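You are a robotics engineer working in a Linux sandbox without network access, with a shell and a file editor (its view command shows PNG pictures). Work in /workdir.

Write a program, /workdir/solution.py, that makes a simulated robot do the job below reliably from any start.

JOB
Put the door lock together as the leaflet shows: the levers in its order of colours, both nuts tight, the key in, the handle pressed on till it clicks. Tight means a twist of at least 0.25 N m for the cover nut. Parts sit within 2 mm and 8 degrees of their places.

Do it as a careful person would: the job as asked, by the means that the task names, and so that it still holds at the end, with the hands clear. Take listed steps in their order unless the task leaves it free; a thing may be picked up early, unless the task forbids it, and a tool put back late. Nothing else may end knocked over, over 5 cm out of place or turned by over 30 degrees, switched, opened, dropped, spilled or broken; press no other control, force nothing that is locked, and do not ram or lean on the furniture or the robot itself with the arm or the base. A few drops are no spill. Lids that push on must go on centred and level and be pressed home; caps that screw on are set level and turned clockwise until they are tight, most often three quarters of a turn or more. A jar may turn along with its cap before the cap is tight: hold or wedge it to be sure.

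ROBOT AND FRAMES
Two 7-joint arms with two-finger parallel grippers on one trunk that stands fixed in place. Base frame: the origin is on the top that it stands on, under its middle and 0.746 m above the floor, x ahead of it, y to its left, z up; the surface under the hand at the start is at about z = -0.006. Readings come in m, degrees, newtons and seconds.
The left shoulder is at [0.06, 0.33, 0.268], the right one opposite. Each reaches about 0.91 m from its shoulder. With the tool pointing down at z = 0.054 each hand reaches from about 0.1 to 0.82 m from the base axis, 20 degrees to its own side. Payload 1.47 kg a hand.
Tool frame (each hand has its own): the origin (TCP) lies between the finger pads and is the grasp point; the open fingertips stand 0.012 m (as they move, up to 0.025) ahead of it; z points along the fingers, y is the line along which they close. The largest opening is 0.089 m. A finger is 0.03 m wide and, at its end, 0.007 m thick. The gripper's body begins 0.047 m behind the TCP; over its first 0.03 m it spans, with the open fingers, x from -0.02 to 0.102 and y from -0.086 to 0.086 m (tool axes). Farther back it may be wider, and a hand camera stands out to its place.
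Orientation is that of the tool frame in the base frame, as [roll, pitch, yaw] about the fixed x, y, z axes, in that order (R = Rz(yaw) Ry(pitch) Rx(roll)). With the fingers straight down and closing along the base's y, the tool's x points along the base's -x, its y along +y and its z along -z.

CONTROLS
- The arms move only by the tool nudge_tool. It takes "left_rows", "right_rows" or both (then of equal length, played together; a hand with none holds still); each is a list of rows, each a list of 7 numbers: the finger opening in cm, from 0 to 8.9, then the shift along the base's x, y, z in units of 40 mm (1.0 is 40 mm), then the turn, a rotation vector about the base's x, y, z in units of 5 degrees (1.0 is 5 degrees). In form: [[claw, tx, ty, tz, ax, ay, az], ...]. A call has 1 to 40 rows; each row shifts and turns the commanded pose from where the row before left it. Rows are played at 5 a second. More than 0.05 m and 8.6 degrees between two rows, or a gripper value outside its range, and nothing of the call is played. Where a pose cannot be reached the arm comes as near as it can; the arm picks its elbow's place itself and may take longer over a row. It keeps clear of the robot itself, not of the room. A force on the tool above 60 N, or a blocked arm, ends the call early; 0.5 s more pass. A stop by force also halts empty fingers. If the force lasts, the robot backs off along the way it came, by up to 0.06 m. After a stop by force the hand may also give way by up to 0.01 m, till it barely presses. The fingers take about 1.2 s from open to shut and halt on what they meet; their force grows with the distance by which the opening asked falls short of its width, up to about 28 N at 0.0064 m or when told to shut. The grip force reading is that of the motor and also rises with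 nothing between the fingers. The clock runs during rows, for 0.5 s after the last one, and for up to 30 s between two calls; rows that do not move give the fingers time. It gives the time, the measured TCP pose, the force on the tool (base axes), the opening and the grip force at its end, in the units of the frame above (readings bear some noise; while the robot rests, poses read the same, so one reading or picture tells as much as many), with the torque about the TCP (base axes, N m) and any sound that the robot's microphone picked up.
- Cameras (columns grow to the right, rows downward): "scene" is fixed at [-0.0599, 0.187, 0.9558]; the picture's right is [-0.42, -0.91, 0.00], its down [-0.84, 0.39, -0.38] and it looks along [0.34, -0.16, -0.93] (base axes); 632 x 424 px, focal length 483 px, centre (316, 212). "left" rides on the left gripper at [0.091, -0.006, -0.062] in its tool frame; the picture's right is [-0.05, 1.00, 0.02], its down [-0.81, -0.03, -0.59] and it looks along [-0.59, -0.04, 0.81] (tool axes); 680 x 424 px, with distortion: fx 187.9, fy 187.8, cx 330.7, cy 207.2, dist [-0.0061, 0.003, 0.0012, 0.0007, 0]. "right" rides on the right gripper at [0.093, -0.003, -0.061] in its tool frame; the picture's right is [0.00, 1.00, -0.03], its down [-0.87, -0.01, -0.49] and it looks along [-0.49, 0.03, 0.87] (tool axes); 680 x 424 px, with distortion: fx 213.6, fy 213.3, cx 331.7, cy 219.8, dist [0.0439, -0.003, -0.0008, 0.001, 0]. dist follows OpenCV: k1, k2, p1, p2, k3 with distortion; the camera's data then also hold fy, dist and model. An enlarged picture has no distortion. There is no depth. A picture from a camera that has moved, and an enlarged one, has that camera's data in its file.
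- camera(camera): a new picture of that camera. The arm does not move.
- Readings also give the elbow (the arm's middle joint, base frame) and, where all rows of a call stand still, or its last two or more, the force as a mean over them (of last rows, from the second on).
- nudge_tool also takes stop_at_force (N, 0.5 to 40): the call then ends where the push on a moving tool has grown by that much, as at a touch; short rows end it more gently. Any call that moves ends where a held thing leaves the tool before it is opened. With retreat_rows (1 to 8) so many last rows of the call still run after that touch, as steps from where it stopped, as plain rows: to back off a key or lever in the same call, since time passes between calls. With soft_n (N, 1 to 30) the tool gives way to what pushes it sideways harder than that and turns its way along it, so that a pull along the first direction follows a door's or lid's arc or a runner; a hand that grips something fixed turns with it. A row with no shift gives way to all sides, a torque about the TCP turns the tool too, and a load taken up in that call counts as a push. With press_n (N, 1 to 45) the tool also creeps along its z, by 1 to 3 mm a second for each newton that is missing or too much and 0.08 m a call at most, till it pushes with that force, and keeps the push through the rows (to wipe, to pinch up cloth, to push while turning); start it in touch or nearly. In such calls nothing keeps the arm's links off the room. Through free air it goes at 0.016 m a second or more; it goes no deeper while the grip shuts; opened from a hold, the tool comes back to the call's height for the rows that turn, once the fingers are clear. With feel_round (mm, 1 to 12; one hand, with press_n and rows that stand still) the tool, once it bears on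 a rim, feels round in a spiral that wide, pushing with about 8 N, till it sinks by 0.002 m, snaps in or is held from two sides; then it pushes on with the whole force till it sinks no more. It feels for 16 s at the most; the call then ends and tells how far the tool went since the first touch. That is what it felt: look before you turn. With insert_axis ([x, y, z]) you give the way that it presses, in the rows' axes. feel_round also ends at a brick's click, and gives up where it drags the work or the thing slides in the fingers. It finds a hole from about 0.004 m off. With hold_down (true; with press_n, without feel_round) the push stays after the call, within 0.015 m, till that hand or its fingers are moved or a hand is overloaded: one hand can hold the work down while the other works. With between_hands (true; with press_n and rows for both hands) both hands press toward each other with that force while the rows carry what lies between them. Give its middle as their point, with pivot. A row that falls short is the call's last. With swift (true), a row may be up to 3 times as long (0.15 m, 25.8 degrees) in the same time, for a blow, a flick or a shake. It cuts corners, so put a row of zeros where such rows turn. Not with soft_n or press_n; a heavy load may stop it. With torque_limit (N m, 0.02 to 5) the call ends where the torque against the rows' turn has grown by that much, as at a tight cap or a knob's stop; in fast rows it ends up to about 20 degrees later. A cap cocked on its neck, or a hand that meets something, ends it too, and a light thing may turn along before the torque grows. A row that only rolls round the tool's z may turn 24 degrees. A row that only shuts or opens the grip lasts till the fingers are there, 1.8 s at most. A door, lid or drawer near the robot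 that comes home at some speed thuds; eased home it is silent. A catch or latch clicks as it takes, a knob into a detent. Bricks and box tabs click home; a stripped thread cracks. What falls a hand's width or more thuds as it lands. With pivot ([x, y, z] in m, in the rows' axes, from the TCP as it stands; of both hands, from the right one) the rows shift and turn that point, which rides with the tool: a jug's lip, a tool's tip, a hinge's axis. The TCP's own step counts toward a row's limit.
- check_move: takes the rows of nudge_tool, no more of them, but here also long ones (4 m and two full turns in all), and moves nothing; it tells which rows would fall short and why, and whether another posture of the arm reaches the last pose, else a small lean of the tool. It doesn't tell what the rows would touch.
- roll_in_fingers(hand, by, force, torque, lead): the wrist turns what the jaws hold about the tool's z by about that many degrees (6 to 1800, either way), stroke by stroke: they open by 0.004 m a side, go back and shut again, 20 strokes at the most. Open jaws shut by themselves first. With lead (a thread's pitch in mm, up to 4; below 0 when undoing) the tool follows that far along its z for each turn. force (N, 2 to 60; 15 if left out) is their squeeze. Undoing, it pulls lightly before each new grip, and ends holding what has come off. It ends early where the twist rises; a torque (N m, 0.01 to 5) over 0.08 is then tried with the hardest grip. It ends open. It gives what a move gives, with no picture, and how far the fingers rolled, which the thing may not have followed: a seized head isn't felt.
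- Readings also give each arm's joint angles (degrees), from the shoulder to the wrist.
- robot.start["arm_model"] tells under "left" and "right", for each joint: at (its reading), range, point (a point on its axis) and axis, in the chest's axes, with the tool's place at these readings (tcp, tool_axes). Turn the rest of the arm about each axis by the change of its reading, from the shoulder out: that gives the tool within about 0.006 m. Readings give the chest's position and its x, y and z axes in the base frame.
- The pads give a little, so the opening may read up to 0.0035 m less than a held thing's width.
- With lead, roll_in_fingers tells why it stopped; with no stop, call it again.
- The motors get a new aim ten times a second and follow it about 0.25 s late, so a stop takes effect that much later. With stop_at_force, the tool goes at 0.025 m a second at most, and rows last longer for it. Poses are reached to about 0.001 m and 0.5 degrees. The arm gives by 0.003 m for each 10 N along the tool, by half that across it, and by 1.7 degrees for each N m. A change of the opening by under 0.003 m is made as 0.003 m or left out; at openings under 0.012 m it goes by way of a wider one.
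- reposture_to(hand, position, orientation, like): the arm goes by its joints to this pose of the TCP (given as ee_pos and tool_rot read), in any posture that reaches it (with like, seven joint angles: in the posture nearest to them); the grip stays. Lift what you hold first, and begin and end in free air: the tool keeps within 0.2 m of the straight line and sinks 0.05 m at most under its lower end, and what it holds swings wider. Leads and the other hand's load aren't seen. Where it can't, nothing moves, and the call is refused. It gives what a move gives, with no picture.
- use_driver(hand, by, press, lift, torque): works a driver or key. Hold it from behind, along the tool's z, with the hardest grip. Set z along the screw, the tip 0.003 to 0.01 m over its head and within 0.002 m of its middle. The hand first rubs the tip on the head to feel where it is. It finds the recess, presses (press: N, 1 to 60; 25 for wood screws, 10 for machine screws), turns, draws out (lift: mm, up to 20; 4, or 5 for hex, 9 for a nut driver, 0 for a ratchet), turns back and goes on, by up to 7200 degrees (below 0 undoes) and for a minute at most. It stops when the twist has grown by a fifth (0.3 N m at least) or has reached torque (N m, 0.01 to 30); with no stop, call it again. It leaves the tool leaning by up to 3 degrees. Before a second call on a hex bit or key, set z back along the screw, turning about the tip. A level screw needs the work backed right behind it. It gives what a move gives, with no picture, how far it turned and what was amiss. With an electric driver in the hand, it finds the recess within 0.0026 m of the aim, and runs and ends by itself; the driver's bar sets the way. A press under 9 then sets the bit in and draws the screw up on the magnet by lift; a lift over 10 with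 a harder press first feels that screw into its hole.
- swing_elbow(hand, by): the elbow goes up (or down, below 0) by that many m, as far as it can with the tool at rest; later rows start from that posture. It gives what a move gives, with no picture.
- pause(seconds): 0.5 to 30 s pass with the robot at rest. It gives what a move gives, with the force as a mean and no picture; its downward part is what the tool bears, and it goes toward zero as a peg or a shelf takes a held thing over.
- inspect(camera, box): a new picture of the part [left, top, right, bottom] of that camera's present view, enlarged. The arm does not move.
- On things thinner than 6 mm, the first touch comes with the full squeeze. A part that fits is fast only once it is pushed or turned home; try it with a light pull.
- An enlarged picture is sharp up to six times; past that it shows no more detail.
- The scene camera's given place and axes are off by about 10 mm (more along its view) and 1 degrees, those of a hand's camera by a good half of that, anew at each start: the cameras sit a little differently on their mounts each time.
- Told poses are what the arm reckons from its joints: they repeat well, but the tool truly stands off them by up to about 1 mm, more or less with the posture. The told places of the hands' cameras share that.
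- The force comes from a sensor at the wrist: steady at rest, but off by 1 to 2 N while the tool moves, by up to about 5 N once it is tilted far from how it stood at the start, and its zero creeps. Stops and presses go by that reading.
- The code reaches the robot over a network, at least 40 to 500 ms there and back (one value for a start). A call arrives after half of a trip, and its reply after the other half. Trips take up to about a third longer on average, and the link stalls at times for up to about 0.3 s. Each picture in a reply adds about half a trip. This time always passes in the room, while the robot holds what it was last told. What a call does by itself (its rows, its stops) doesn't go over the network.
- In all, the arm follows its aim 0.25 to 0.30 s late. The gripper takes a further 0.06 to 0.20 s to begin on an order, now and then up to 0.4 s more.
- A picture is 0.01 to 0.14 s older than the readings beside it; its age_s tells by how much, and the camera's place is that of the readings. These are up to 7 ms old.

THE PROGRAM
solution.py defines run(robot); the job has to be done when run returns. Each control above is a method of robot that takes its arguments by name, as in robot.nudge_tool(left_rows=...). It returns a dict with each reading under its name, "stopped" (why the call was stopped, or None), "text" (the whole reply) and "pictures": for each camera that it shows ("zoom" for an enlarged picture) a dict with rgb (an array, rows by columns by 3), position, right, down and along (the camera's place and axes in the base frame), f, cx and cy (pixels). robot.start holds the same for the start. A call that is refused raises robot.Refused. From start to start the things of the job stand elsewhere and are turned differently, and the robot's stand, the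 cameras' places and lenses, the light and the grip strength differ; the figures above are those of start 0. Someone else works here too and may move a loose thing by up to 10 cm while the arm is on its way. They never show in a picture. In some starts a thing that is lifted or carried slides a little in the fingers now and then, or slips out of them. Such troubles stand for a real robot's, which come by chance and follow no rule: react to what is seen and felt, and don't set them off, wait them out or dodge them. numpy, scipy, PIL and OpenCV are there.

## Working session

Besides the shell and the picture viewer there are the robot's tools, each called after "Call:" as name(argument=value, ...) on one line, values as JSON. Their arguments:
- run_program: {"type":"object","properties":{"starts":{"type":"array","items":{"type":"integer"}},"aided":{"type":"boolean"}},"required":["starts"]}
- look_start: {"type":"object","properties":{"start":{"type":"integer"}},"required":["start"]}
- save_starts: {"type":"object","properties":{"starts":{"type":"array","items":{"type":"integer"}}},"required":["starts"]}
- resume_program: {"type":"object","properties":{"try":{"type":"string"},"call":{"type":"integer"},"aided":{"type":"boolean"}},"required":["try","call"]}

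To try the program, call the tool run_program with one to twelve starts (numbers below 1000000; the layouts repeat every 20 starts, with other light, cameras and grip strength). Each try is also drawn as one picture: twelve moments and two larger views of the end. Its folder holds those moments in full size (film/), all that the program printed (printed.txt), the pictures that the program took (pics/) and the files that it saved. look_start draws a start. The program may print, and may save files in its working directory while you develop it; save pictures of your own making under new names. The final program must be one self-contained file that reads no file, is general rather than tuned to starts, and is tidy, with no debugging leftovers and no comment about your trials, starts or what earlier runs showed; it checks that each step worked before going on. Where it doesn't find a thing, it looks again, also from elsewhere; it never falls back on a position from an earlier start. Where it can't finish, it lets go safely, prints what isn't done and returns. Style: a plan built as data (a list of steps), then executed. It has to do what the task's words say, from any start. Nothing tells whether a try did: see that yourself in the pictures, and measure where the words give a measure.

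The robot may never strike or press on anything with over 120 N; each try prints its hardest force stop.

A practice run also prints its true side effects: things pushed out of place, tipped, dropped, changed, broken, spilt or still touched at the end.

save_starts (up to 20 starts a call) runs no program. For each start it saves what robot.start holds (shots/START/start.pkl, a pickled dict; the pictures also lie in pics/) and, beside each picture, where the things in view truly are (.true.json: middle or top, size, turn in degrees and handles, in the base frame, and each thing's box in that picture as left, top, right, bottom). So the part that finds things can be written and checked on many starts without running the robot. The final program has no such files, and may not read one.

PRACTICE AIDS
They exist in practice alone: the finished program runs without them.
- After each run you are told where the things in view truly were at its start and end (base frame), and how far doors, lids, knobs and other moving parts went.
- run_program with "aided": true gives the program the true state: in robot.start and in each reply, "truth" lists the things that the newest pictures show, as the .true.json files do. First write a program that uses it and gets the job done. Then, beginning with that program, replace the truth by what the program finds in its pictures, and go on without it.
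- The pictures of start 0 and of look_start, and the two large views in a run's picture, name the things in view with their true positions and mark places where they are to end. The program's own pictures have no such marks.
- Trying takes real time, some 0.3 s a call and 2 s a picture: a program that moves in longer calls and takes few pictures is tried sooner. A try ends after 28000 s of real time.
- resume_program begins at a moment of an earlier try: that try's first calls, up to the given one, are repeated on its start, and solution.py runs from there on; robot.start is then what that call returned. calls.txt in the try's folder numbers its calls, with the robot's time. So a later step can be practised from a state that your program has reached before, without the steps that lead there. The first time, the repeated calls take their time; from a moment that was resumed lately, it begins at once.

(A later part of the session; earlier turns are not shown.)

```bash
cd /workdir && cat src/10_geometry.py src/30_shapes.py src/35_drawings.py
```

```text
"""Assembles the mortice lock as its leaflet shows.

The hand cameras find the parts and measure them against drawings of their edges. The plan is a list of
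steps, each of which picks one part, seats it, and checks the result. Lengths are in mm, angles in degrees.
"""
import contextlib
import functools
import itertools
import re
from dataclasses import dataclass, field, replace

import cv2
import numpy as np
from scipy.spatial.transform import Rotation


# ---------------------------------------------------------------- geometry

def rotation(axis, angle):
    """4 x 4 turn (or a stack of them) about the x, y or z axis (0, 1, 2)."""
    a = np.radians(np.asarray(angle, float))
    T = np.tile(np.eye(4), a.shape + (1, 1))
    i, j = (axis + 1) % 3, (axis + 2) % 3
    T[..., i, i] = T[..., j, j] = np.cos(a)
    T[..., j, i] = np.sin(a)
    T[..., i, j] = -np.sin(a)
    return T


def pose(x=0.0, y=0.0, z=0.0, yaw=0.0):
    T = rotation(2, yaw)
    T[:3, 3] = x, y, z
    return T


def twist(v):
    """Pose from a shift and a rotation vector."""
    T = pose(*v[:3])
    T[:3, :3] = cv2.Rodrigues(np.radians(np.asarray(v[3:6], float)))[0]
    return T


def turn_of(T):
    return Rotation.from_matrix(T[:3, :3]).as_rotvec(degrees=True)


def twist_of(T):
    return np.r_[T[:3, 3], turn_of(T)]


def yaw_of(T):
    return np.degrees(np.arctan2(T[1, 0], T[0, 0]))


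def tilt_of(T):
    return np.degrees(np.arccos(np.clip(T[2, 2], -1, 1)))


def apply(T, points):
    return np.asarray(points, float) @ T[:3, :3].T + T[:3, 3]


def wrap(angle, period=360.0):
    return (angle + period / 2) % period - period / 2


def norm(v):
    return np.linalg.norm(v, axis=-1)


def unit(v):
    return v / np.maximum(norm(v), 1e-9)[..., None]


def box_distance(points, low, high):
    """Distance from an upright box, negative inside it."""
    beyond = np.maximum(np.subtract(low, points), np.subtract(points, high))
    return norm(np.maximum(beyond, 0)) + np.minimum(beyond.max(-1), 0)


inv = np.linalg.inv
DOWN = rotation(0, 180)
# ---------------------------------------------------------------- drawings of things

EDGE_SPACING = 1.0


@dataclass
class Shape:
    """Edges are rows of point, tangent, the two face normals, rounding radius and weight.

    Solids are upright prisms (frame, outline segments, bottom, top) that hide what lies behind them.
    """
    edges: np.ndarray = field(default_factory=lambda: np.zeros((0, 14)))
    solids: tuple = ()

    def __add__(self, other):
        return Shape(np.vstack([self.edges, other.edges]), self.solids + other.solids)

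    def moved(self, T):
        size = norm(T[:3, 0])
        e = self.edges.copy()
        e[:, :3] = apply(T, e[:, :3])
        e[:, 3:12] = (e[:, 3:12].reshape(-1, 3) @ T[:3, :3].T / size).reshape(-1, 9)
        e[:, 12] *= size
        return Shape(e, tuple((T @ frame, *rest) for frame, *rest in self.solids))

    def scaled(self, size):
        return self.moved(np.diag([size, size, size, 1.0]))

    def weighted(self, weight):
        return Shape(self.edges * np.r_[np.ones(13), weight] if weight else self.edges[:0], self.solids)

    def stressed(self, height, weight):
        """The same with another weight on the edges below a height."""
        low = self.edges[:, 2] < height
        return Shape(self.edges[~low], self.solids) + Shape(self.edges[low]).weighted(weight)

    @property
    def middle(self):
        return (self.edges[:, :3].min(0) + self.edges[:, :3].max(0)) / 2

    @property
    def extent(self):
        return np.ptp(self.surface(), axis=0)

    def sample(self, count):
        return self.edges[np.linspace(0, len(self.edges) - 1, count).astype(int), :3]

    def surface(self):
        """Points on the edges and round the bars."""
        p, t, r = self.edges[:, :3], self.edges[:, 3:6], self.edges[:, 12:13]
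        u = unit(np.cross(t, (0.01, 0.02, 1)))
        bars = r[:, 0] > 2
        rings = [p + r * (c * u + s * np.cross(t, u)) for c, s in disc(1, n=8)]
        return np.vstack([p + r * unit(self.edges[:, 6:9] + self.edges[:, 9:12])] + [ring[bars][::3] for ring in rings])

    def hides(self, points, eye, skip=0.5):
        """Which points have a solid between them and the eye, not counting the first `skip` mm."""
        hidden = np.zeros(len(points), bool)
        start = (skip / norm(eye - points))[:, None]
        for frame, segments, bottom, top in self.solids:
            p = apply(inv(frame), points)
            d = apply(inv(frame), eye) - p + 1e-9
            corners = np.c_[[segments.min((0, 1)), segments.max((0, 1))], [bottom, top]]
            spans = np.sort((corners[:, None] - p) / d, axis=0)
            near = ~hidden & (np.maximum(spans[0].max(1), start[:, 0]) <= np.minimum(spans[1].min(1), 1))
            p, d, t0 = p[near], d[near], start[near]
            a, e = segments[:, 0], segments[:, 1] - segments[:, 0]
            wx, wy = a[:, 0] - p[:, :1], a[:, 1] - p[:, 1:2]
            det = d[:, :1] * e[:, 1] - d[:, 1:2] * e[:, 0] + 1e-12
            t, u = (wx * e[:, 1] - wy * e[:, 0]) / det, (wx * d[:, 1:2] - wy * d[:, :1]) / det
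            crosses = (u >= 0) & (u < 1)
            enter, leave = np.maximum(spans[0][near, 2:], t0), spans[1][near, 2:]
            hidden[near] = (crosses & (t > enter) & (t < leave)).any(1) | ((crosses & (t > enter)).sum(1) % 2 == 1)
        return hidden

    def outline(self, eye):
        """Points, tangents and weights of the edges that show from the eye."""
        e = self.edges
        p, t, a, b, r = e[:, :3], e[:, 3:6], e[:, 6:9], e[:, 9:12], e[:, 12]
        view = unit(eye - p)
        faces = ((a * view).sum(1) > 0).astype(int) + ((b * view).sum(1) > 0)
        faces[(faces == 2) & (r > 5)] = 0
        faces[norm(a) == 0] = 1
        out = unit(np.cross(t, view))
        out[(out * (a + b)).sum(1) < 0] *= -1
        p = p + r[:, None] * np.where(faces[:, None] == 2, unit(a + b), out)
        weight = e[:, 13] * np.where((faces == 2) & (r > 0.2), 0.35, 1) * norm(np.cross(t, view))
        keep = np.flatnonzero(faces)
        keep = keep[~self.hides(p[keep], eye, 0.5 + 2.5 * np.minimum(r[keep], 1))]
        return p[keep], t[keep], weight[keep]


def edge_rows(points, tangent, a, b, radius=0.0, weight=1.0):
    columns = [np.broadcast_to(c, np.shape(points)) for c in (points, tangent, a, b)]
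    return Shape(np.c_[np.hstack(columns), np.tile([radius, weight], (len(points), 1))])


def line(start, end, a, b, radius=0.0, spacing=EDGE_SPACING):
    """A straight edge between two faces with the normals a and b; a long one counts less for its length."""
    start, end, a, b = (np.asarray(v, float) for v in (start, end, a, b))
    n = max(int(norm(end - start) / spacing - 0.437), 1)
    points = np.linspace(start, end, n + 2)[1:-1] - radius * (a + b) / (1 + a @ b)
    return edge_rows(points, unit(end - start), a, b, radius, min(1, (20 / n) ** 0.6))


def rod(start, end, radius):
    """The two flanks of a round bar."""
    return line(start, end, (0, 0, 0), (0, 0, 0), radius) + line(end, start, (0, 0, 0), (0, 0, 0), radius)


def tube(path, radius):
    """The two flanks of a bent bar."""
    tangent = unit(np.gradient(path, axis=0))
    return edge_rows(path, tangent, 0, 0, radius) + edge_rows(path, -tangent, 0, 0, radius)


def disc(radius, x=0.0, y=0.0, n=20):
    a = np.linspace(0, 2 * np.pi, n, endpoint=False)
    return np.c_[x + radius * np.cos(a), y + radius * np.sin(a)]


def rectangle(x0, x1, y0, y1):
    return [(x0, y0), (x1, y0), (x1, y1), (x0, y1)]


def rounded(x0, x1, y0, y1, radius):
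    arcs = disc(radius, n=12)[(3 * np.arange(2, 6)[:, None] + np.arange(4)) % 12]
    return (np.array(rectangle(x0 + radius, x1 - radius, y0 + radius, y1 - radius))[:, None] + arcs).reshape(-1, 2)


def solid(loops, bottom, top):
    segments = np.vstack([np.stack([loop, np.roll(loop, -1, 0)], 1) for loop in loops])
    return Shape(solids=((np.eye(4), segments.astype(float), bottom, top),))


def prism(outline, bottom, top, holes=(), radius=0.0, skip=()):
    """An upright prism; loops run anticlockwise, and the sides numbered in `skip` get no edges."""
    loops = [np.array(outline, float)] + [np.array(hole, float)[::-1] for hole in holes]
    shape, side = solid(loops, bottom, top), itertools.count()
    for loop in loops:
        ahead = np.roll(loop, -1, 0)
        normals = np.c_[unit(ahead - loop)[:, ::-1] * (1, -1), np.zeros(len(loop))]
        for p, q, before, normal in zip(loop, ahead, np.roll(normals, 1, 0), normals):
            if next(side) in skip:
                continue
            shape += line((*p, top), (*q, top), normal, (0, 0, 1), radius)
            shape += line((*p, bottom), (*q, bottom), normal, (0, 0, -1), radius).weighted(0.6)
            if np.cross(before, normal)[2] > 0.6:
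                shape += line((*p, bottom), (*p, top), before, normal, radius)
    return shape


def box(x0, x1, y0, y1, bottom, top, radius=0.0):
    return prism(rectangle(x0, x1, y0, y1), bottom, top, radius=radius)


def marking(outline, z, spacing=EDGE_SPACING):
    up = (0, 0, 1)
    return sum((line((*p, z), (*q, z), up, up, 0, spacing) for p, q in zip(outline, np.roll(outline, -1, 0))), Shape())


def turned(profile, x=0.0, y=0.0):
    """A round body; the profile (radius, height) runs up its outside, then inward and down its bore."""
    profile = np.array(profile, float)
    steps = unit(np.diff(np.vstack([profile[0] - (1, 0), profile, profile[-1] - (1, 0)]), axis=0))
    shape = Shape()
    for k, (r, z) in enumerate(profile):
        ring = np.c_[disc(1, n=int(4.37 * r) + 16), np.zeros(int(4.37 * r) + 16)]
        a, b = (ring * s[1] - (0, 0, s[0]) for s in steps[k:k + 2])
        shape += edge_rows(ring * r + (0, 0, z), np.cross((0, 0, 1), ring), a, b, weight=1 if k else 0.6)
    bore = [disc(profile[-1, 0] * 1.02)] if profile[-1, 1] < profile[:, 1].max() else []
    for (r0, z0), (r1, z1) in itertools.pairwise(profile):
        if z1 > z0:
            shape += solid([disc(min(r0, r1))] + bore, z0, z1)
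            if r0 == r1:
                shape += rod((0, 0, z0), (0, 0, z1), r0)
    return shape.moved(pose(x, y))
# ---------------------------------------------------------------- the hand and the lock's parts, at nominal size

FLOOR, RIM, LID = 2.73, 24.57, 27.5
HUB, PIVOT, KEYWAY = (-50.23, 7.74), (-9.57, -11.64), (17.5, -34.3)
STUDS = (-17.32, 23.23), (55.32, -37.83)
STUMP = (-21.23, 0.0)
LEVER_THICKNESS = 2.75
THREAD = 6.3
STAND_TOP, HANDLE_TOP, SPRING_RADIUS = 20.7, 53.65, 5.65
LEAFLET_SLOPE = rotation(0, 60)
LEAFLET_LABELS = (103.6, 240.3), (173.9, 240.3), (-178.6, 147.9), (-108.4, 147.9)


def fingertip(gap):
    """How far the fingertips stand ahead of the tool's origin at this opening."""
    return np.sqrt(55 ** 2 - (gap / 2 - 8.935) ** 2) - 30.04


@functools.lru_cache
def draw_fingers(gap):
    finger = (prism(rounded(1.4, 38.8, -14.6, 14.6, 2.85), 0, 2.05)
              + prism(rounded(0, 40, -15.85, 15.85, 4), 2.05, 7, skip=range(4, 11))
              + solid([rectangle(17, 50, -11, 11)], 7, 12.7) + solid([rectangle(37, 80, -19, 19)], 2, 24))
    finger = finger.moved(pose(0, gap / 2, fingertip(gap), 90) @ rotation(1, 90))
    return finger + finger.moved(pose(yaw=180))


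def hand_boxes(gap):
    """Low and high corners of the boxes that enclose the hand's half on the side of positive y."""
    tip, y = fingertip(gap), gap / 2
    wedge = [[(-16, y, tip - 50), (16, y + 7.7 + 0.45 * up, tip - up)] for up in range(0, 36, 3)]
    return np.array(wedge + [[(-20, y, tip - 50), (20, y + 24, tip - 34)], [(-20, 0, -80), (20, y + 42, tip - 50)],
                             [(-20, 0, -100), (102, 45, -47)]])


def leeway(tool, gap, points):
    """How near the hand comes to the points."""
    points = apply(inv(tool), points)
    points[:, 1] = np.abs(points[:, 1])
    near = points[box_distance(points, (-20, 0, -100), (102, gap / 2 + 42, 25)) < 20]
    return min(box_distance(near, *corners).min(initial=20) for corners in hand_boxes(gap))


def draw_case():
    walls = [(-72.5, -50.3), (69.94, -50.3), (69.94, -47.6), (-69.8, -47.6), (-69.8, 47.6), (69.94, 47.6),
             (69.94, 50.3), (-72.5, 50.3)]
    shape = box(-72.5, 72.5, -50.3, 50.3, 0, FLOOR) + prism(walls, FLOOR, RIM, skip=(1, 5))
    for *outline, top in ((69.94, 72.5, -50.3, -26.98, RIM), (69.94, 72.5, 3.61, 19.53, RIM),
                          (69.94, 72.5, 42.46, 50.3, RIM), (-5.43, 3.92, 31.2, 35.0, 12.12),
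                          (-5.43, 3.92, 42.37, 46.3, 12.12), (22.95, 27.04, 19.54, 32.58, 20.62),
                          (30.16, 53.25, 16.7, 19.9, 12.47), (30.16, 53.25, 32.5, 34.9, 12.47),
                          (30.16, 53.25, 19.9, 32.5, 8.42)):
        shape += box(*outline, FLOOR, top, 0.33)
    shape += turned([(12.79, FLOOR), (12.79, 8.32), (10.77, 8.32), (9.63, 7.11), (9.63, FLOOR)], *HUB)
    shape += turned([(6.76, FLOOR), (6.76, 6.87), (5.29, 6.87), (3.33, 5.05), (3.33, FLOOR)], *KEYWAY)
    shape += turned([(2.92, FLOOR), (2.92, 22.39), (1.75, 24.44)], *PIVOT)
    shape += turned([(1.92, FLOOR), (1.92, 15.16), (0.97, 17.12)], -42.51, 30.02)
    for stud in STUDS:
        shape += turned([(4.26, FLOOR), (4.26, RIM), (2.93, RIM), (2.93, 37.78), (1.95, 39.45)], *stud)
    return shape


def draw_latch():
    head = [(0, -10.25), (6.76, -10.25), (6.76, -13.24), (12.47, -13.24), (12.47, -10.25), (18.06, -10.25),
            (29.63, 8.0), (29.63, 10.25), (12.47, 10.25), (12.47, 13.24), (6.76, 13.24), (6.76, 10.25), (0, 10.25)]
    return (prism(head, 0, 18.8, radius=0.4) + box(-117.6, 0, 5.04, 10.25, 0, 7.5, 0.3)
            + box(-117.6, -112.35, -5.6, 5.04, 0, 12.3, 0.3))


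def draw_dead_bolt():
    tail = [(-72.5, -9.61), (-44.68, -9.61), (-41.74, -5.82), (-28.03, -5.82), (-25.16, -11.53), (0, -11.53),
            (0, 11.51), (-72.5, 11.51)]
    return (box(0, 33.5, -14.56, 14.56, 0, 19.1, 1.2) + prism(tail, 0, 3.45, [rectangle(-65.42, -47.76, -3.5, 3.5)])
            + turned([(2.25, 3.45), (2.25, 16.5), (1.17, 19.55)], *STUMP))


def draw_follower():
    return (turned([(9.16, 0), (9.16, 23.68), (8.23, 24.75)]) + marking(rectangle(-4.15, 4.15, -4.15, 4.15), 24.75)
            + box(-3.78, 3.78, 8.5, 25.1, 6.2, 12.45, 1.0).weighted(2))


def draw_spring():
    turns = np.linspace(0, 10, 420)
    x = np.interp(turns, (0, 1.2, 8.8, 10), (-12.3, -11.26, 11.26, 12.3))
    coil = tube(np.c_[x, 4.8 * np.cos(2 * np.pi * turns), 4.8 * np.sin(2 * np.pi * turns)], 0.8).moved(rotation(0, 250))
    return coil + solid([disc(4.0)], -12, 12).moved(rotation(1, 90))


def draw_lever():
    """The belly and the gate differ from lever to lever, and are left out."""
    outline = [(-7.6, -6.7), (-2.8, -11.5), (13.53, -12.45), (20.25, -9.5), (34, -9.5), (40.8, -12.45),
               (51.2, -12.45), (53.15, 0), (51.2, 12.45), (-2.8, 11.5), (-7.6, 6.7)]
    holes = [rectangle(27, 33.5, -5.2, 4.45), rectangle(37.2, 44.7, -3.45, 3.45), disc(3.7, n=12)]
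    return (prism(outline, 0, LEVER_THICKNESS, holes, skip=(2, 3, 4, 12, 18))
            + marking(rectangle(7.28, 24.7, -8.53, 10.85), LEVER_THICKNESS).weighted(0.5))


def draw_spacer():
    return turned([(7.78, 0.37), (7.78, 5.23), (7.41, 5.6), (3.83, 5.6), (3.24, 5.0), (3.24, 0.59)])


def draw_cover():
    x, y = KEYWAY
    keyhole = [*disc(3.77, x, y, 12)[np.r_[10:12, 0:9]], (x - 2.16, -45.8), (x + 2.16, -45.8)]
    holes = [disc(10.0, *HUB, 36), keyhole] + [disc(3.5, *stud, 14) for stud in STUDS]
    return (prism(rectangle(-72.5, 72.5, -50.3, 50.3), 0, LID - RIM, holes)
            + box(-8.63, 24.0, -13.38, 1.75, LID - RIM, 12.1, 0.6))


def draw_nut():
    return turned([(6.7, 0), (6.7, 8.2), (11.35, 8.2), (11.35, 18.2), (11.2, 19),
                   (3.78, 19), (3.15, 18.4), (3.15, 0.6)])


def draw_key():
    """The steps of the bit differ from key to key, so it counts for little."""
    bow = prism(disc(12.13, n=60), -2.3, 2.3, radius=1.1) + rod((0, 0, -1.8), (0, 0, 1.8), 12.13).weighted(3)
    shank = (rod((0, 0, 2.6), (0, 0, 48), 2.86) + solid([disc(2.8)], 1.6, 48)
             + turned([(1.8, 0), (2.86, 1.6), (2.86, 1.7)]))
    bit = box(-1.3, 1.3, -10, -2, 5.5, 17, 0.3).weighted(0.4)
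    return bow.moved(pose(z=61.2) @ rotation(1, 90)) + shank + bit


def draw_spindle():
    return box(-3.84, 3.84, -3.84, 3.84, 0, 56.7, 0.7)


def draw_rose():
    return turned([(20.3, 0), (20.3, 6.11), (18.85, 7.82), (6.89, 7.82), (5.89, 6.82), (5.89, 1.0)])


def draw_handle():
    radius, height, curve, length = 8.9, 44.75, 10.5, 107.15
    angles = np.linspace(0, np.pi / 2, 19)
    outward = np.c_[np.cos(angles), 0 * angles, np.sin(angles)]
    path = curve * outward + (-curve, 0, height - curve)
    bend = tube(path, radius)
    for a in np.radians(np.arange(-60, 61, 6)):
        normals, ring = np.cos(a) * outward + (0, np.sin(a), 0), np.sin(a) * outward - (0, np.cos(a), 0)
        bend += edge_rows(path[1:], ring[1:], normals[:-1], normals[1:], radius)
    bar = (rod((0, 0, curve), (0, 0, length), radius) + solid([disc(8.7)], curve, length)
           + turned([(radius, length - 0.1), (radius, length)]))
    collar = turned([(8.25, 0), (9.25, 1), (9.25, 26.2), (radius, 27.2)]).weighted(2)
    neck = rod((0, 0, 27.2), (0, 0, height - curve), radius) + solid([disc(8.7)], 1, height - curve / 2)
    return collar + neck + bend + bar.moved(pose(z=height) @ rotation(1, -90))


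def draw_stand():
    sockets = [rectangle(-73.2, -62, -23.9, -12.7), rectangle(-18.5, -11, -30.6, -13.8)]
    return (prism(rectangle(-91.8, 91.8, -40.4, 51.8), 0, STAND_TOP, sockets)
            + box(34, 62.7, -28.3, -24.7, STAND_TOP, 23.7) + box(34, 62.7, -11.9, -8.3, STAND_TOP, 23.7)
            + box(-32.75, -23.3, 24, 44.3, STAND_TOP, 56.3))


def draw_leaflet():
    """The sheet, its grid of panels, and the finished lock in its last panel."""
    frames = [rectangle(-220, 220, 3.6, 320.4), rectangle(122.1, 197.9, 25.7, 80)]
    frames += [rectangle(-211.4, 211.4, 12.1, 288.2), rectangle(-211.4, 211.4, 104.3, 196.4)]
    frames += [rectangle(-141, -70.5, 12.1, 288.2), rectangle(0, 141, 104.3, 288.2),
               rectangle(70.5, 211.4, 12.1, 288.2)]
    return sum((marking(frame, 0, 3.0) for frame in frames), Shape()).moved(LEAFLET_SLOPE)
```

```bash
cd /workdir && cat src/40_vision.py src/45_search.py; cat dev/t52.py; cat dev/hooks.py; cat dev/drop.sh
```

```text
# ---------------------------------------------------------------- measuring in pictures

@dataclass
class View:
    """An undistorted picture, its camera, the shapes that may hide things in it, and the pose of its hand."""
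    rgb: np.ndarray
    camera: np.ndarray
    focal: float
    centre: np.ndarray
    screens: Shape
    tool: np.ndarray

    def __post_init__(self):
        self.tone = cv2.GaussianBlur(np.log(self.rgb.astype(np.float32) + 40), (0, 0), 0.7)
        self.station = tuple(np.rint(self.camera[:3, 3] / 10))

    def project(self, points):
        c = apply(inv(self.camera), points)
        return c[..., :2] / np.maximum(c[..., 2:], 1.0) * self.focal + self.centre

    def contains(self, uv, border=3):
        return np.all((uv > border) & (uv < np.array(self.rgb.shape[1::-1]) - 1 - border), axis=-1)

    def merit(self, points):
        """How well each point shows: best from straight above, zero where hidden."""
        uv, eye = self.project(points), self.camera[:3, 3]
        merit = unit(eye - points)[:, 2] * self.contains(uv, 8)
        merit[merit > 0] *= ~self.screens.hides(points[merit > 0], eye)
        return merit

    def colours(self, points):
        """The colours of those points that show."""
        uv = self.project(points)
        uv = np.rint(uv[self.contains(uv) & ~self.screens.hides(points, self.camera[:3, 3])]).astype(int)
        return self.rgb[uv[:, 1], uv[:, 0]].astype(float)


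@dataclass
class Probes:
    """Lines across a shape's edges, with the offsets and strengths of the picture's edges along each."""
    points: np.ndarray
    normals: np.ndarray
    weights: np.ndarray
    pixel: np.ndarray
    offsets: np.ndarray
    strengths: np.ndarray

    def nearest(self, shift, spread):
        """The most likely offset for each probe when it has moved by `shift`, and the belief in it."""
        belief = self.strengths * np.exp(-0.5 * ((self.offsets - shift[:, None]) / spread[:, None]) ** 2)
        best = np.arange(len(belief)), belief.argmax(1)
        return self.offsets[best], belief[best]


def probe(shape, T, view, reach, limit=900):
    """Finds the picture's edges within `reach` of those of the shape at pose T."""
    eye = apply(inv(T), view.camera[:3, 3])
    edges = shape.edges[view.contains(view.project(apply(T, shape.edges[:, :3])), -60)]
    stride = len(edges) // (2 * limit) + 1
    p, t, w = Shape(edges[::stride], shape.solids).outline(eye)
    world = apply(T, p)
    keep = view.contains(view.project(world), 5) & ~view.screens.hides(world, view.camera[:3, 3], 1.0)
    p, t, w = p[keep], t[keep], w[keep] * stride
    if not len(p):
        return p, p, w, w, np.zeros((0, 5)), np.zeros((0, 5))
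    m = unit(np.cross(t, eye - p))
    uv, ahead, aside = (view.project(apply(T, p + d)) for d in (0, 0.1 * t, 0.1 * m))
    along = unit(ahead - uv)
    across = along[:, ::-1] * (1, -1)
    rate = ((aside - uv) * across).sum(1) * 10
    across, pixel = across * np.sign(rate)[:, None], 1 / np.abs(rate)
    n = int(np.clip(reach / np.median(pixel), 3, 60)) + 3
    steps = np.arange(-n, n + 1)
    grid = uv[:, None] + steps[:, None] * across[:, None]
    strips = [cv2.remap(view.tone, (grid + k * along[:, None]).astype(np.float32), None, cv2.INTER_LINEAR,
                        borderMode=cv2.BORDER_REPLICATE) for k in (-2, 0, 2)]
    mean = sum(strips) / 3
    slope = norm(mean[:, 2:] - mean[:, :-2]) / 2
    skew = norm(strips[2] - strips[0])[:, 2:-2] / 4
    left, mid, right = slope[:, :-2], slope[:, 1:-1], slope[:, 2:]
    peak = (mid > left) & (mid >= right)
    strength = peak * mid ** 2 / (mid ** 2 + 0.016 ** 2 + (2.5 * skew) ** 2) * (0.85 + 0.15 * np.tanh(mid / 0.1))
    offset = steps[2:-2] + peak * 0.5 * (left - right) / np.minimum(left - 2 * mid + right, -1e-9)
    best = np.arange(len(p))[:, None], np.argsort(-strength, axis=1)[:, :5]
    return p, m, w, pixel, offset[best] * pixel[:, None], strength[best]


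def probe_all(shape, T, views, reach):
    return Probes(*map(np.concatenate, zip(*(probe(shape, T, view, reach) for view in views))))


@dataclass
class Fit:
    """A measured pose, the share of the shape's edges that the pictures bear out, and how much of it shows."""
    pose: np.ndarray
    score: float = 0.0
    seen: float = 0.0
    size: float = 1.0


def best_start(probes, J, reach, slack):
    """The shift and turn, on a coarse grid, that brings most probes onto an edge."""
    pick = slice(None, None, len(J) // 250 + 1)
    w, J = probes.weights[pick], J[pick] * slack
    gain, axes = np.linalg.eigh(J.T @ (J * w[:, None]) / w.sum())
    gain, axes = np.sqrt(np.maximum(gain[-3:], 1e-9)), axes[:, -3:]
    step = max(reach / 9, 0.2)
    spans = [np.arange(-n, n + 1) * step / g for g in gain for n in [int(min(0.7 * reach, 2.5 * g) / step)]]
    grid = np.stack(np.meshgrid(*spans), -1).reshape(-1, 3) @ axes.T
    bins = np.arange(-60, 61) * step / 3
    table = (probes.strengths[pick, :, None] * np.exp(-0.5 * ((probes.offsets[pick, :, None] - bins) / step) ** 2))
    index = np.clip(np.rint(grid @ J.T * 3 / step).astype(int) + 60, 0, 120)
    score = table.max(1)[np.arange(len(J)), index] @ w / w.sum() - 0.004 * norm(grid) ** 2
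    return grid[score.argmax()] * slack, step


def fit(shape, guess, views, slack, reach=3.0, stretch=1e-6):
    """Lays a shape's edges onto the pictures' edges.

    `slack` tells how far the guess may be off along and about the shape's axes, `stretch` how far its size.
    """
    slack = np.r_[slack, stretch]
    total = np.zeros(7)
    for stage, span in enumerate((reach, max(reach / 3, 1.0), 0.8)):
        probes = probe_all(shape.scaled(1 + total[6]), guess @ twist(total), views, span)
        if len(probes.points) < 12:
            return Fit(guess)
        p, m = probes.points, probes.normals
        J = np.c_[m, np.radians(np.cross(p, m)), (p * m).sum(1)]
        x, coarse = best_start(probes, J, reach, slack) if stage == 0 else (np.zeros(7), span / 3)
        fine = 0.1 + 0.5 * probes.pixel
        for blur in np.geomspace(1.5 * coarse, 0.03, 8):
            offset, belief = probes.nearest(J @ x, fine + blur)
            w = belief * probes.weights / (fine + blur) ** 2 / 8
            x = np.linalg.solve(J.T @ (J * w[:, None]) + np.diag(slack ** -2), J.T @ (w * offset) - total / slack ** 2)
        total += x
    belief = probes.nearest(J @ x, 1.6 * fine)[1]
    return Fit(guess @ twist(total), belief @ probes.weights / probes.weights.sum(), probes.weights.sum(), 1 + total[6])


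def match(shape, guess, views, slack, spread=(0,) * 6, frame=None, reach=4.0, sure=0.72):
    """Fits a shape; unless that fit is sure, also from guesses that lie off by `spread`, which have to fit better.

    Slack and spread go by the axes of `frame`, or else by the base's axes through the shape's middle.
    """
    def merit(found):
        off = twist_of(inv(frame) @ found.pose) / slack
        return found.score - 0.015 * np.log1p(off @ off) * max(50 / (found.seen + 1), 1) ** 2

    frame = pose(*apply(guess, shape.middle)) if frame is None else frame
    shape = shape.moved(inv(frame) @ guess)
    best = fit(shape, frame, views, slack, reach)
    if best.seen and best.score < sure:
        starts = itertools.product(*({-off, 0, off} for off in spread))
        other = max((fit(shape, frame @ twist(start), views, slack, reach) for start in starts), key=merit)
        for _ in range(2):
            other = fit(shape, other.pose, views, slack, reach)
            best = other if merit(other) > merit(best) + 0.03 else best
    return replace(best, pose=best.pose @ inv(frame) @ guess)
# ---------------------------------------------------------------- searching pictures for a shape

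class Chart:
    """Pictures redrawn as seen from straight above, at any height, to search for things that lie level."""
    DIRECTIONS = 12

    def __init__(self, views, low, high, cell=1.25):
        self.views, self.low, self.cell, self.pitch = views, np.array(low[:2], float), cell, 2.4 * cell
        self.cells = ((np.array(high[:2]) - self.low) / self.cell).astype(int)
        self.layers = {}

    def picture(self, z):
        """The plane at height z, two pixels a cell, each from the view that sees it best, and that view's number."""
        size, step = tuple(2 * self.cells), self.cell / 2
        x, y = (np.linspace(a, a + n * self.cell, n // 4) for a, n in zip(self.low, self.cells))
        points = np.stack([*np.meshgrid(x, y), np.full((len(y), len(x)), z)], -1).reshape(-1, 3)
        merit = np.array([view.merit(points) for view in self.views])
        source = np.where(merit.max(0) > 0, merit.argmax(0), 255).astype(np.uint8).reshape(len(y), -1)
        source = cv2.resize(source, size, interpolation=cv2.INTER_NEAREST)
        plane = np.array([[step, 0, self.low[0] - step / 2], [0, step, self.low[1] - step / 2], [0, 0, z], [0, 0, 1]])
        tone = np.zeros((*source.shape, 3), np.float32)
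        for k, view in enumerate(self.views):
            lens = np.array([[view.focal, 0, view.centre[0], 0], [0, view.focal, view.centre[1], 0], [0, 0, 1, 0]])
            blur = max(0.5 * step * view.focal / abs(view.camera[2, 3] - z), 0.1)
            warped = cv2.warpPerspective(cv2.GaussianBlur(view.tone, (0, 0), blur), lens @ inv(view.camera) @ plane,
                                         size, flags=cv2.INTER_LINEAR | cv2.WARP_INVERSE_MAP,
                                         borderMode=cv2.BORDER_REPLICATE)
            cv2.copyTo(warped, np.uint8(source == k), tone)
        return tone, source

    def layer(self, level):
        """For each direction, how surely an edge that runs that way lies at each cell."""
        if level not in self.layers:
            tone, source = self.picture(level * self.pitch)
            gx, gy = (cv2.Sobel(tone, -1, k, 1 - k, scale=1 / 8) for k in (1, 0))
            c, s = (cv2.blur(v @ np.ones(3, np.float32), (3, 3)) for v in (gy * gy - gx * gx, -2 * gx * gy))
            power = np.hypot(c, s) + 1e-12
            strength = power / (power + 0.016 ** 2 + 0.15 * cv2.dilate(power, np.ones((5, 5))))
            strength[cv2.morphologyEx(source, cv2.MORPH_GRADIENT, np.ones((5, 5))) > 0] = 0
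            maps = []
            for a in np.arange(self.DIRECTIONS, dtype=np.float32) * np.float32(2 * np.pi / self.DIRECTIONS):
                aligned = np.clip(2.5 * (c * np.cos(a) + s * np.sin(a)) / power - 1.4, 0, 1)
                fine = cv2.dilate(np.uint8(255 * strength * aligned), np.ones((3, 3)))
                maps.append(cv2.resize(fine, tuple(self.cells), interpolation=cv2.INTER_AREA))
            self.layers[level] = np.uint8(np.clip(maps - 0.5 * np.mean(maps, axis=0, dtype=np.float32), 0, 255))
        return self.layers[level]

    def search(self, shape, z, yaws, count, allowed=None):
        """The likeliest poses of a shape at height z, within a range of yaws, whose middle is at an allowed place."""
        span = yaws[1] - yaws[0]
        p, t, w = shape.outline(np.array([0.0, 0.0, 1e5]))
        pick = np.searchsorted(np.cumsum(w), (np.arange(90) + 0.5) * w.sum() / 90)
        middle = np.r_[(p.min(0) + p.max(0))[:2] / 2, 0]
        p, t = p[pick] - middle, t[pick]
        reach = int(norm(p[:, :2]).max() / self.cell) + 2
        levels = np.rint((p[:, 2] + z) / self.pitch).astype(int)
        layers = {k: np.pad(self.layer(k), ((0, 0), (reach, reach), (reach, reach))) for k in set(levels)}
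        nx, ny = self.cells
        best, best_yaw = np.zeros((ny, nx), np.uint16), np.zeros((ny, nx), np.float32)
        for yaw in np.linspace(*yaws, int(np.radians(span) * reach / 1.6) + 1, endpoint=False):
            shifts = np.rint(apply(pose(yaw=yaw), p)[:, :2] / self.cell).astype(int) + reach
            ways = np.rint((np.degrees(np.arctan2(t[:, 1], t[:, 0])) + yaw) * self.DIRECTIONS / 180).astype(int)
            score = np.zeros_like(best)
            for (i, j), level, way in zip(shifts, levels, ways % self.DIRECTIONS):
                score += layers[level][way, j:j + ny, i:i + nx]
            best_yaw[score > best] = yaw
            np.maximum(best, score, out=best)
        if allowed:
            spots = self.low + self.cell * np.mgrid[:nx:4, :ny:4].T
            best *= cv2.resize(np.uint8(allowed(np.insert(spots, 2, z, axis=-1))), (nx, ny))
        found = []
        for _ in range(count):
            j, i = np.unravel_index(best.argmax(), best.shape)
            spot = pose(*(self.low + self.cell * np.array([i, j])), z, best_yaw[j, i])
            found += [spot @ pose(yaw=flip) @ pose(*-middle) for flip in (0, 180) if flip < span or not flip]
            cv2.circle(best, (int(i), int(j)), 7, 0, -1)
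        return found

    def candidates(self, shape, z, yaws=(0, 360), count=6, allowed=None, height_slack=0.7, stretch=1e-6):
        """Searches for a shape, and rates each find by the pictures from the two places that see it best."""
        stations = [list(group) for _, group in itertools.groupby(self.views, lambda view: view.station)]
        slack, found = (2, 2, height_slack, 0.1, 0.1, 4), []
        for guess in self.search(shape, z, yaws, count, allowed):
            points = apply(guess, shape.sample(30))
            merit = np.array([np.max([view.merit(points) for view in views], axis=0).mean() for views in stations])
            best = np.argsort(-merit)[:2]
            fits = [fit(shape, guess, stations[k], slack, 2.4 * self.cell, stretch) for k in best]
            found.append(replace(fits[0], score=np.average([f.score for f in fits], weights=merit[best] ** 3 + 1e-9)))
        return sorted(found, key=lambda f: -f.score)
from lock import *
import pickle,time,sys
from falls import ORDER,PARTS
F=pickle.load(open('falls.pkl','rb'));BAD={}
for name,L in F.items():
    P=PARTS[name];pts=sum((PARTS[n].shape.moved(pose(z=-THREAD*('nut' in n))@PARTS[n].seat) for n in ORDER[:ORDER.index(name)]),PARTS['case'].shape).surface();R=[];t=time.time()
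    for k,T in enumerate(L[:40]):
        P.place=T;near=pts[norm((pts-apply(T,P.shape.middle))[:,:2])<norm(P.shape.extent)/2+50]
        old=max([leeway(A@g.tool,g.width+5,near) for g in P.leaning_grips for A in P.alike(T) if tilt_of(A@g.frame)<40 and g.lowest(A)>-1]+[-9])
        G=list(P.improvised_grips())[::2]
        new=max([leeway(T@g.tool,g.width+5,near) for g in G if g.lowest(T)>-.5]+[-9]);R.append((old,max(old,new),len(G)))
        if R[-1][1]<.5: BAD.setdefault(name,[]).append(k)
    R=np.array(R);print(name,'old ok',(R[:,0]>.5).sum(),'new ok',(R[:,1]>.5).sum(),'>-1',(R[:,1]>-1).sum(),'of',len(R),'grips',R[:,2].min(),R[:,2].max(),'%.0fs'%(time.time()-t),flush=True)
print(BAD)
"""dev only: logs calls, stores views and checkpoints"""
import pickle,time,os,glob,sys,traceback,numpy as np,cv2
import lock as K
np.set_printoptions(precision=2,suppress=True,linewidth=200)
import builtins
LOG=open('log.txt','a',buffering=1)
def print(*a): builtins.print(*a,file=LOG)
def both(*a): print('PRINT',*a); STATE['echo'] and builtins.print(*a)
K.print=both
VIEWS=[];FITS=[];STATE={'tag':'','verbose':True,'echo':False};CK={}
def pack(v,**k):
    return dict(jpg=cv2.imencode('.jpg',v.rgb[...,::-1],[cv2.IMWRITE_JPEG_QUALITY,96,cv2.IMWRITE_JPEG_SAMPLING_FACTOR,cv2.IMWRITE_JPEG_SAMPLING_FACTOR_444])[1],camera=v.camera,focal=v.focal,centre=v.centre,tool=v.tool,**k)
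_look=K.Arm.look
def look(self,*a,**k):
    v=_look(self,*a,**k); v.n=len(VIEWS)
    VIEWS.append(pack(v,hand=self.hand,gap=self.gap,tag=STATE['tag'],call=N[0],q={h:np.array(self.readings[h+'_joint angles'])*K.JOINT_SIGN[h] for h in K.HANDS},truth=self.readings.get('truth')))
    return v
K.Arm.look=look
_call=K.Arm.call
N=[2]
def call(self,control,**a):
    N[0]+=1
    try: r=_call(self,control,**a)
    except K.Setback as e: print('   #%d REFUSED'%N[0],e); raise
    if control in('inspect','camera'): return r
    ex=[l for l in r['text'].split('\n') if l.strip() and not l.startswith(('left_','right_','chest','time_s','head pan')) and 'allow' not in l]
    o={k:v for k,v in a.items() if not k.endswith('rows') and k not in('hand','position','orientation','like')}
    if STATE['verbose'] or r['stopped']:
        print('   #%d t%.0f %s %s'%(N[0],self.readings['time_s'],self.hand[0],control[:5]),self.tool[:3,3].round(1),'g%.1f'%self.gap,'F',self.reading('ft_force'),*( [self.joints.round(),'cl%.0f'%self.room.clearance(self.hand,self.joints)] if control=='reposture_to' else []),o or '',' '.join(ex).replace(': the force on the tool changed by as much as was asked; the commanded pose now lies on the row\'s line, as far along as the tool got',' TOUCH')[:500])
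    return r
K.Arm.call=call
_move=K.Arm.move
MISS=[]
def move(self,*t,**k):
    r=_move(self,*t,**k)
    if not r['stopped']: MISS.append((N[0],*(self.tool-t[-1])[:3,3],*K.turn_of(self.tool@K.inv(t[-1]))))
    return r
K.Arm.move=move
_follow=K.Arm.follow
def follow(self,st):
    _follow(self,st); MISS.append((-N[0],*(self.tool-self.aim)[:3,3],*K.turn_of(self.tool@K.inv(self.aim))))
K.Arm.follow=follow
_match=K.match
def match(shape,guess,views,*a,**k):
    t=time.process_time(); f=_match(shape,guess,views,*a,**k); fr=sys._getframe(1); L=fr.f_locals
    name=L.get('name') or getattr(L.get('part'),'name','gauge'); M=K.pose(*shape.middle)
    print('      fit%d v%s %s: %.2f seen %.0f'%(len(FITS),getattr(views[-1],'n','?'),name,f.score,f.seen),K.twist_of(K.inv(guess@M)@f.pose@M),'%.1fs'%(time.process_time()-t),'CONFIRM' if len(views)>1 else '')
    FITS.append(dict(name=name,shape=K.Shape(shape.edges.astype(np.float32),shape.solids),guess=guess,views=[getattr(v,'n',None) for v in views],fit=f,args=(a,k)))
    return f
K.match=match
_cand=K.Bench.sightings
def cand(self,*a,**k):
    t=time.process_time(); R=_cand(self,*a,**k)
    print('   cand',a[0].name,' '.join('%.2f(%d,%d,%d y%d t%d)'%(f.score,*f.pose[:3,3],K.yaw_of(f.pose),K.tilt_of(f.pose)) for f in R[:5]),'%.0fs'%(time.process_time()-t))
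    return R
K.Bench.sightings=cand
K.Arm.__getstate__=lambda s:{k:({a:b for a,b in v.items() if a!='pictures'} if k=='readings' else dict(v,rgb=np.zeros((424,680,0))) if k=='lens' else v) for k,v in s.__dict__.items() if k!='robot'}
K.Bench.__getstate__=lambda s:dict(s.__dict__,views=[])
def checkpoint(tag,bench,**k):
    STATE['tag']=tag; CK[tag]=pickle.dumps(dict(bench=bench,N=N[0],**k)); print('== %s call %d cpu %.0f'%(tag,N[0],time.process_time()))
def restore(robot,run,tag):
    D=pickle.loads(pickle.load(open(glob.glob('/workdir/runs/%s*/ck.pkl'%run)[0],'rb'))[tag]); b=D['bench']
    r=dict(robot.pause(seconds=.5)); N[0]=D['N']+1
    for a in b.arms: a.robot,a.readings=robot,r; a.tool=a.told_pose()
    if isinstance(b.room.refused,list): b.room.refused=K.Room().refused
    new=K.list_parts(b.size)
    for n,p in new.items():
        for f in KEEP:
            if hasattr(b.parts[n],f): setattr(p,f,getattr(b.parts[n],f))
    for a in b.arms:
        if a.part: a.part=new[a.part.name]
    b.parts=new
    return D
KEEP=('place','fitted','lost','colour','disturbed','tried','home')
def save(**k):
    pickle.dump(CK,open('ck.pkl','wb')); pickle.dump(dict(views=VIEWS,fits=FITS,miss=MISS,**k),open('views.pkl','wb'))
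_persist=K.persist
def persist(bench,step):
    if step.part: checkpoint(step.action.__name__+' '+step.part,bench)
    return _persist(bench,step)
K.persist=persist
def resume(robot,run,tag,skip=0,count=99):
    b=restore(robot,run,tag)['bench']
    k=[s.action.__name__+' '+(s.part or '') for s in K.PLAN].index(tag)
    K.execute(b,K.PLAN[k+skip:k+skip+count]); checkpoint('end',b); return b
_held=K.measure_held
def measure_held(b,arm,**k):
    _held(b,arm,**k); f=arm.hold.frame; print('      held',K.twist_of(K.inv(f)@arm.hold.tool@arm.held@f),'to seat',K.twist_of(K.inv(arm.part.nearest(b.case.place@arm.part.seat,arm.tool@arm.held))@arm.tool@arm.held))
K.measure_held=measure_held
_lead=K.lead_in
def lead_in(b,arm,part,seat):
    _lead(b,arm,part,seat); print('   DEPTH',K.twist_of(K.inv(b.case.place@seat)@arm.tool@arm.held))
K.lead_in=lead_in
_accept=K.Bench.accept
def accept(b,p):
    was=p.fitted is not None; r=_accept(b,p); T=K.inv(b.case.place)@p.place
    if not was and p.disturbed: print('   FITTED' if r else '   LOOSE',p.name,K.twist_of(K.inv(p.nearest(p.seat,T))@T))
    return r
K.Bench.accept=accept
_choose=K.choose
def choose(b,p):
    r=_choose(b,p); print('   choose',r[0].hand,K.twist_of(r[1].frame).round(),'lean',r[1].lean,'at',K.twist_of(r[2]).round()); return r
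K.choose=choose
_ex=K.Bench.examine
def examine(b,p,point):
    t=time.process_time(); f=_ex(b,p,point); print('   EXAMINED %s at'%p.name,point.round(),'-> %.2f'%f.score,K.apply(f.pose,p.shape.middle).round(1),'up',f.pose[2,:3],'low %.1f'%(K.apply(f.pose,p.shape.surface())[:,2].min()-b.room.table),'v%d %.0fs'%(len(VIEWS)-1,time.process_time()-t)); return f
K.Bench.examine=examine
_seek=K.Bench.seek
def seek(b,p):
    CK['seek %d'%len(VIEWS)]=pickle.dumps(dict(bench=b,N=N[0],part=p.name)); print('   SEEK',p.name,len(VIEWS)); return _seek(b,p)
K.Bench.seek=seek
_cm=K.choose_meeting
def cm(b,arm):
    t=time.process_time(); r=_cm(b,arm); print('   MEETING %.1f'%r[0],*([r[2].lean,[s.tool[:3,2] for s in r[1]],'gap %.0f'%K.sphere_gap(*r[1][0].spheres,*r[1][1].spheres)] if r[1] else []),'%.0fs'%(time.process_time()-t)); return r
K.choose_meeting=cm
def provoke(drops):
    """practice only: name -> (tilt, height of lowest point, where): lets a part fall once to exercise the rescue"""
    _pick=K.pick
    def pick(b,p):
        todo=drops.pop(p.name,None)
        if not todo: return _pick(b,p)
        tilt,h,where=todo; full=p.leaning_grips
        if tilt>70: p.leaning_grips=[g for g in full if g.lean==28 and not g.spare]
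        try: arm=_pick(b,p)
        finally: p.leaning_grips=full
        xy=b.expected(p) if where is None else K.apply(b.case.place@p.seat,p.shape.middle)[:2] if where=='seat' else b.parts[where].home[:2,3]
        opts=[]
        for t in range(tilt,-1,-5):
            for yaw in range(0,360,20):
                tool=K.pose(yaw=yaw)@arm.aim@K.rotation(1,t); P=K.apply(tool@arm.held,p.shape.sample(60))
                tool=K.pose(*(xy-P.mean(0)[:2]),b.room.table+h-P[:,2].min())@tool
                c,q=b.room.best_posture(arm.hand,K.pose(z=125-h)@tool,tool); opts.append((c+(not tilt)*abs(K.wrap(yaw)),q,tool))
            if min(o[0] for o in opts)<60: break
        c,q,tool=K.cheapest(opts); arm.travel(q); arm.creep(tool,6,5)
        print('   DROP',p.name,'tilt %.0f'%K.tilt_of(arm.tool@arm.held))
        arm.grip(arm.hold.width+25); arm.weigh(); arm.rise(); arm.grip(0)
        raise K.Setback('practice drop')
    K.pick=pick
#!/bin/bash
# drop.sh "name,name" "{'name':(tilt,height,where)}"
cat > /workdir/solution.py <<F
import sys; sys.path.insert(0,'/workdir/dev')
import hooks
import lock as K
hooks.provoke($2)
def run(robot):
    try: K.execute(K.Bench(robot),[s for s in K.PLAN if s.part is None or s.part in '$1'.split(',') and s.action is not K.tighten])
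    finally: hooks.save()
F
```

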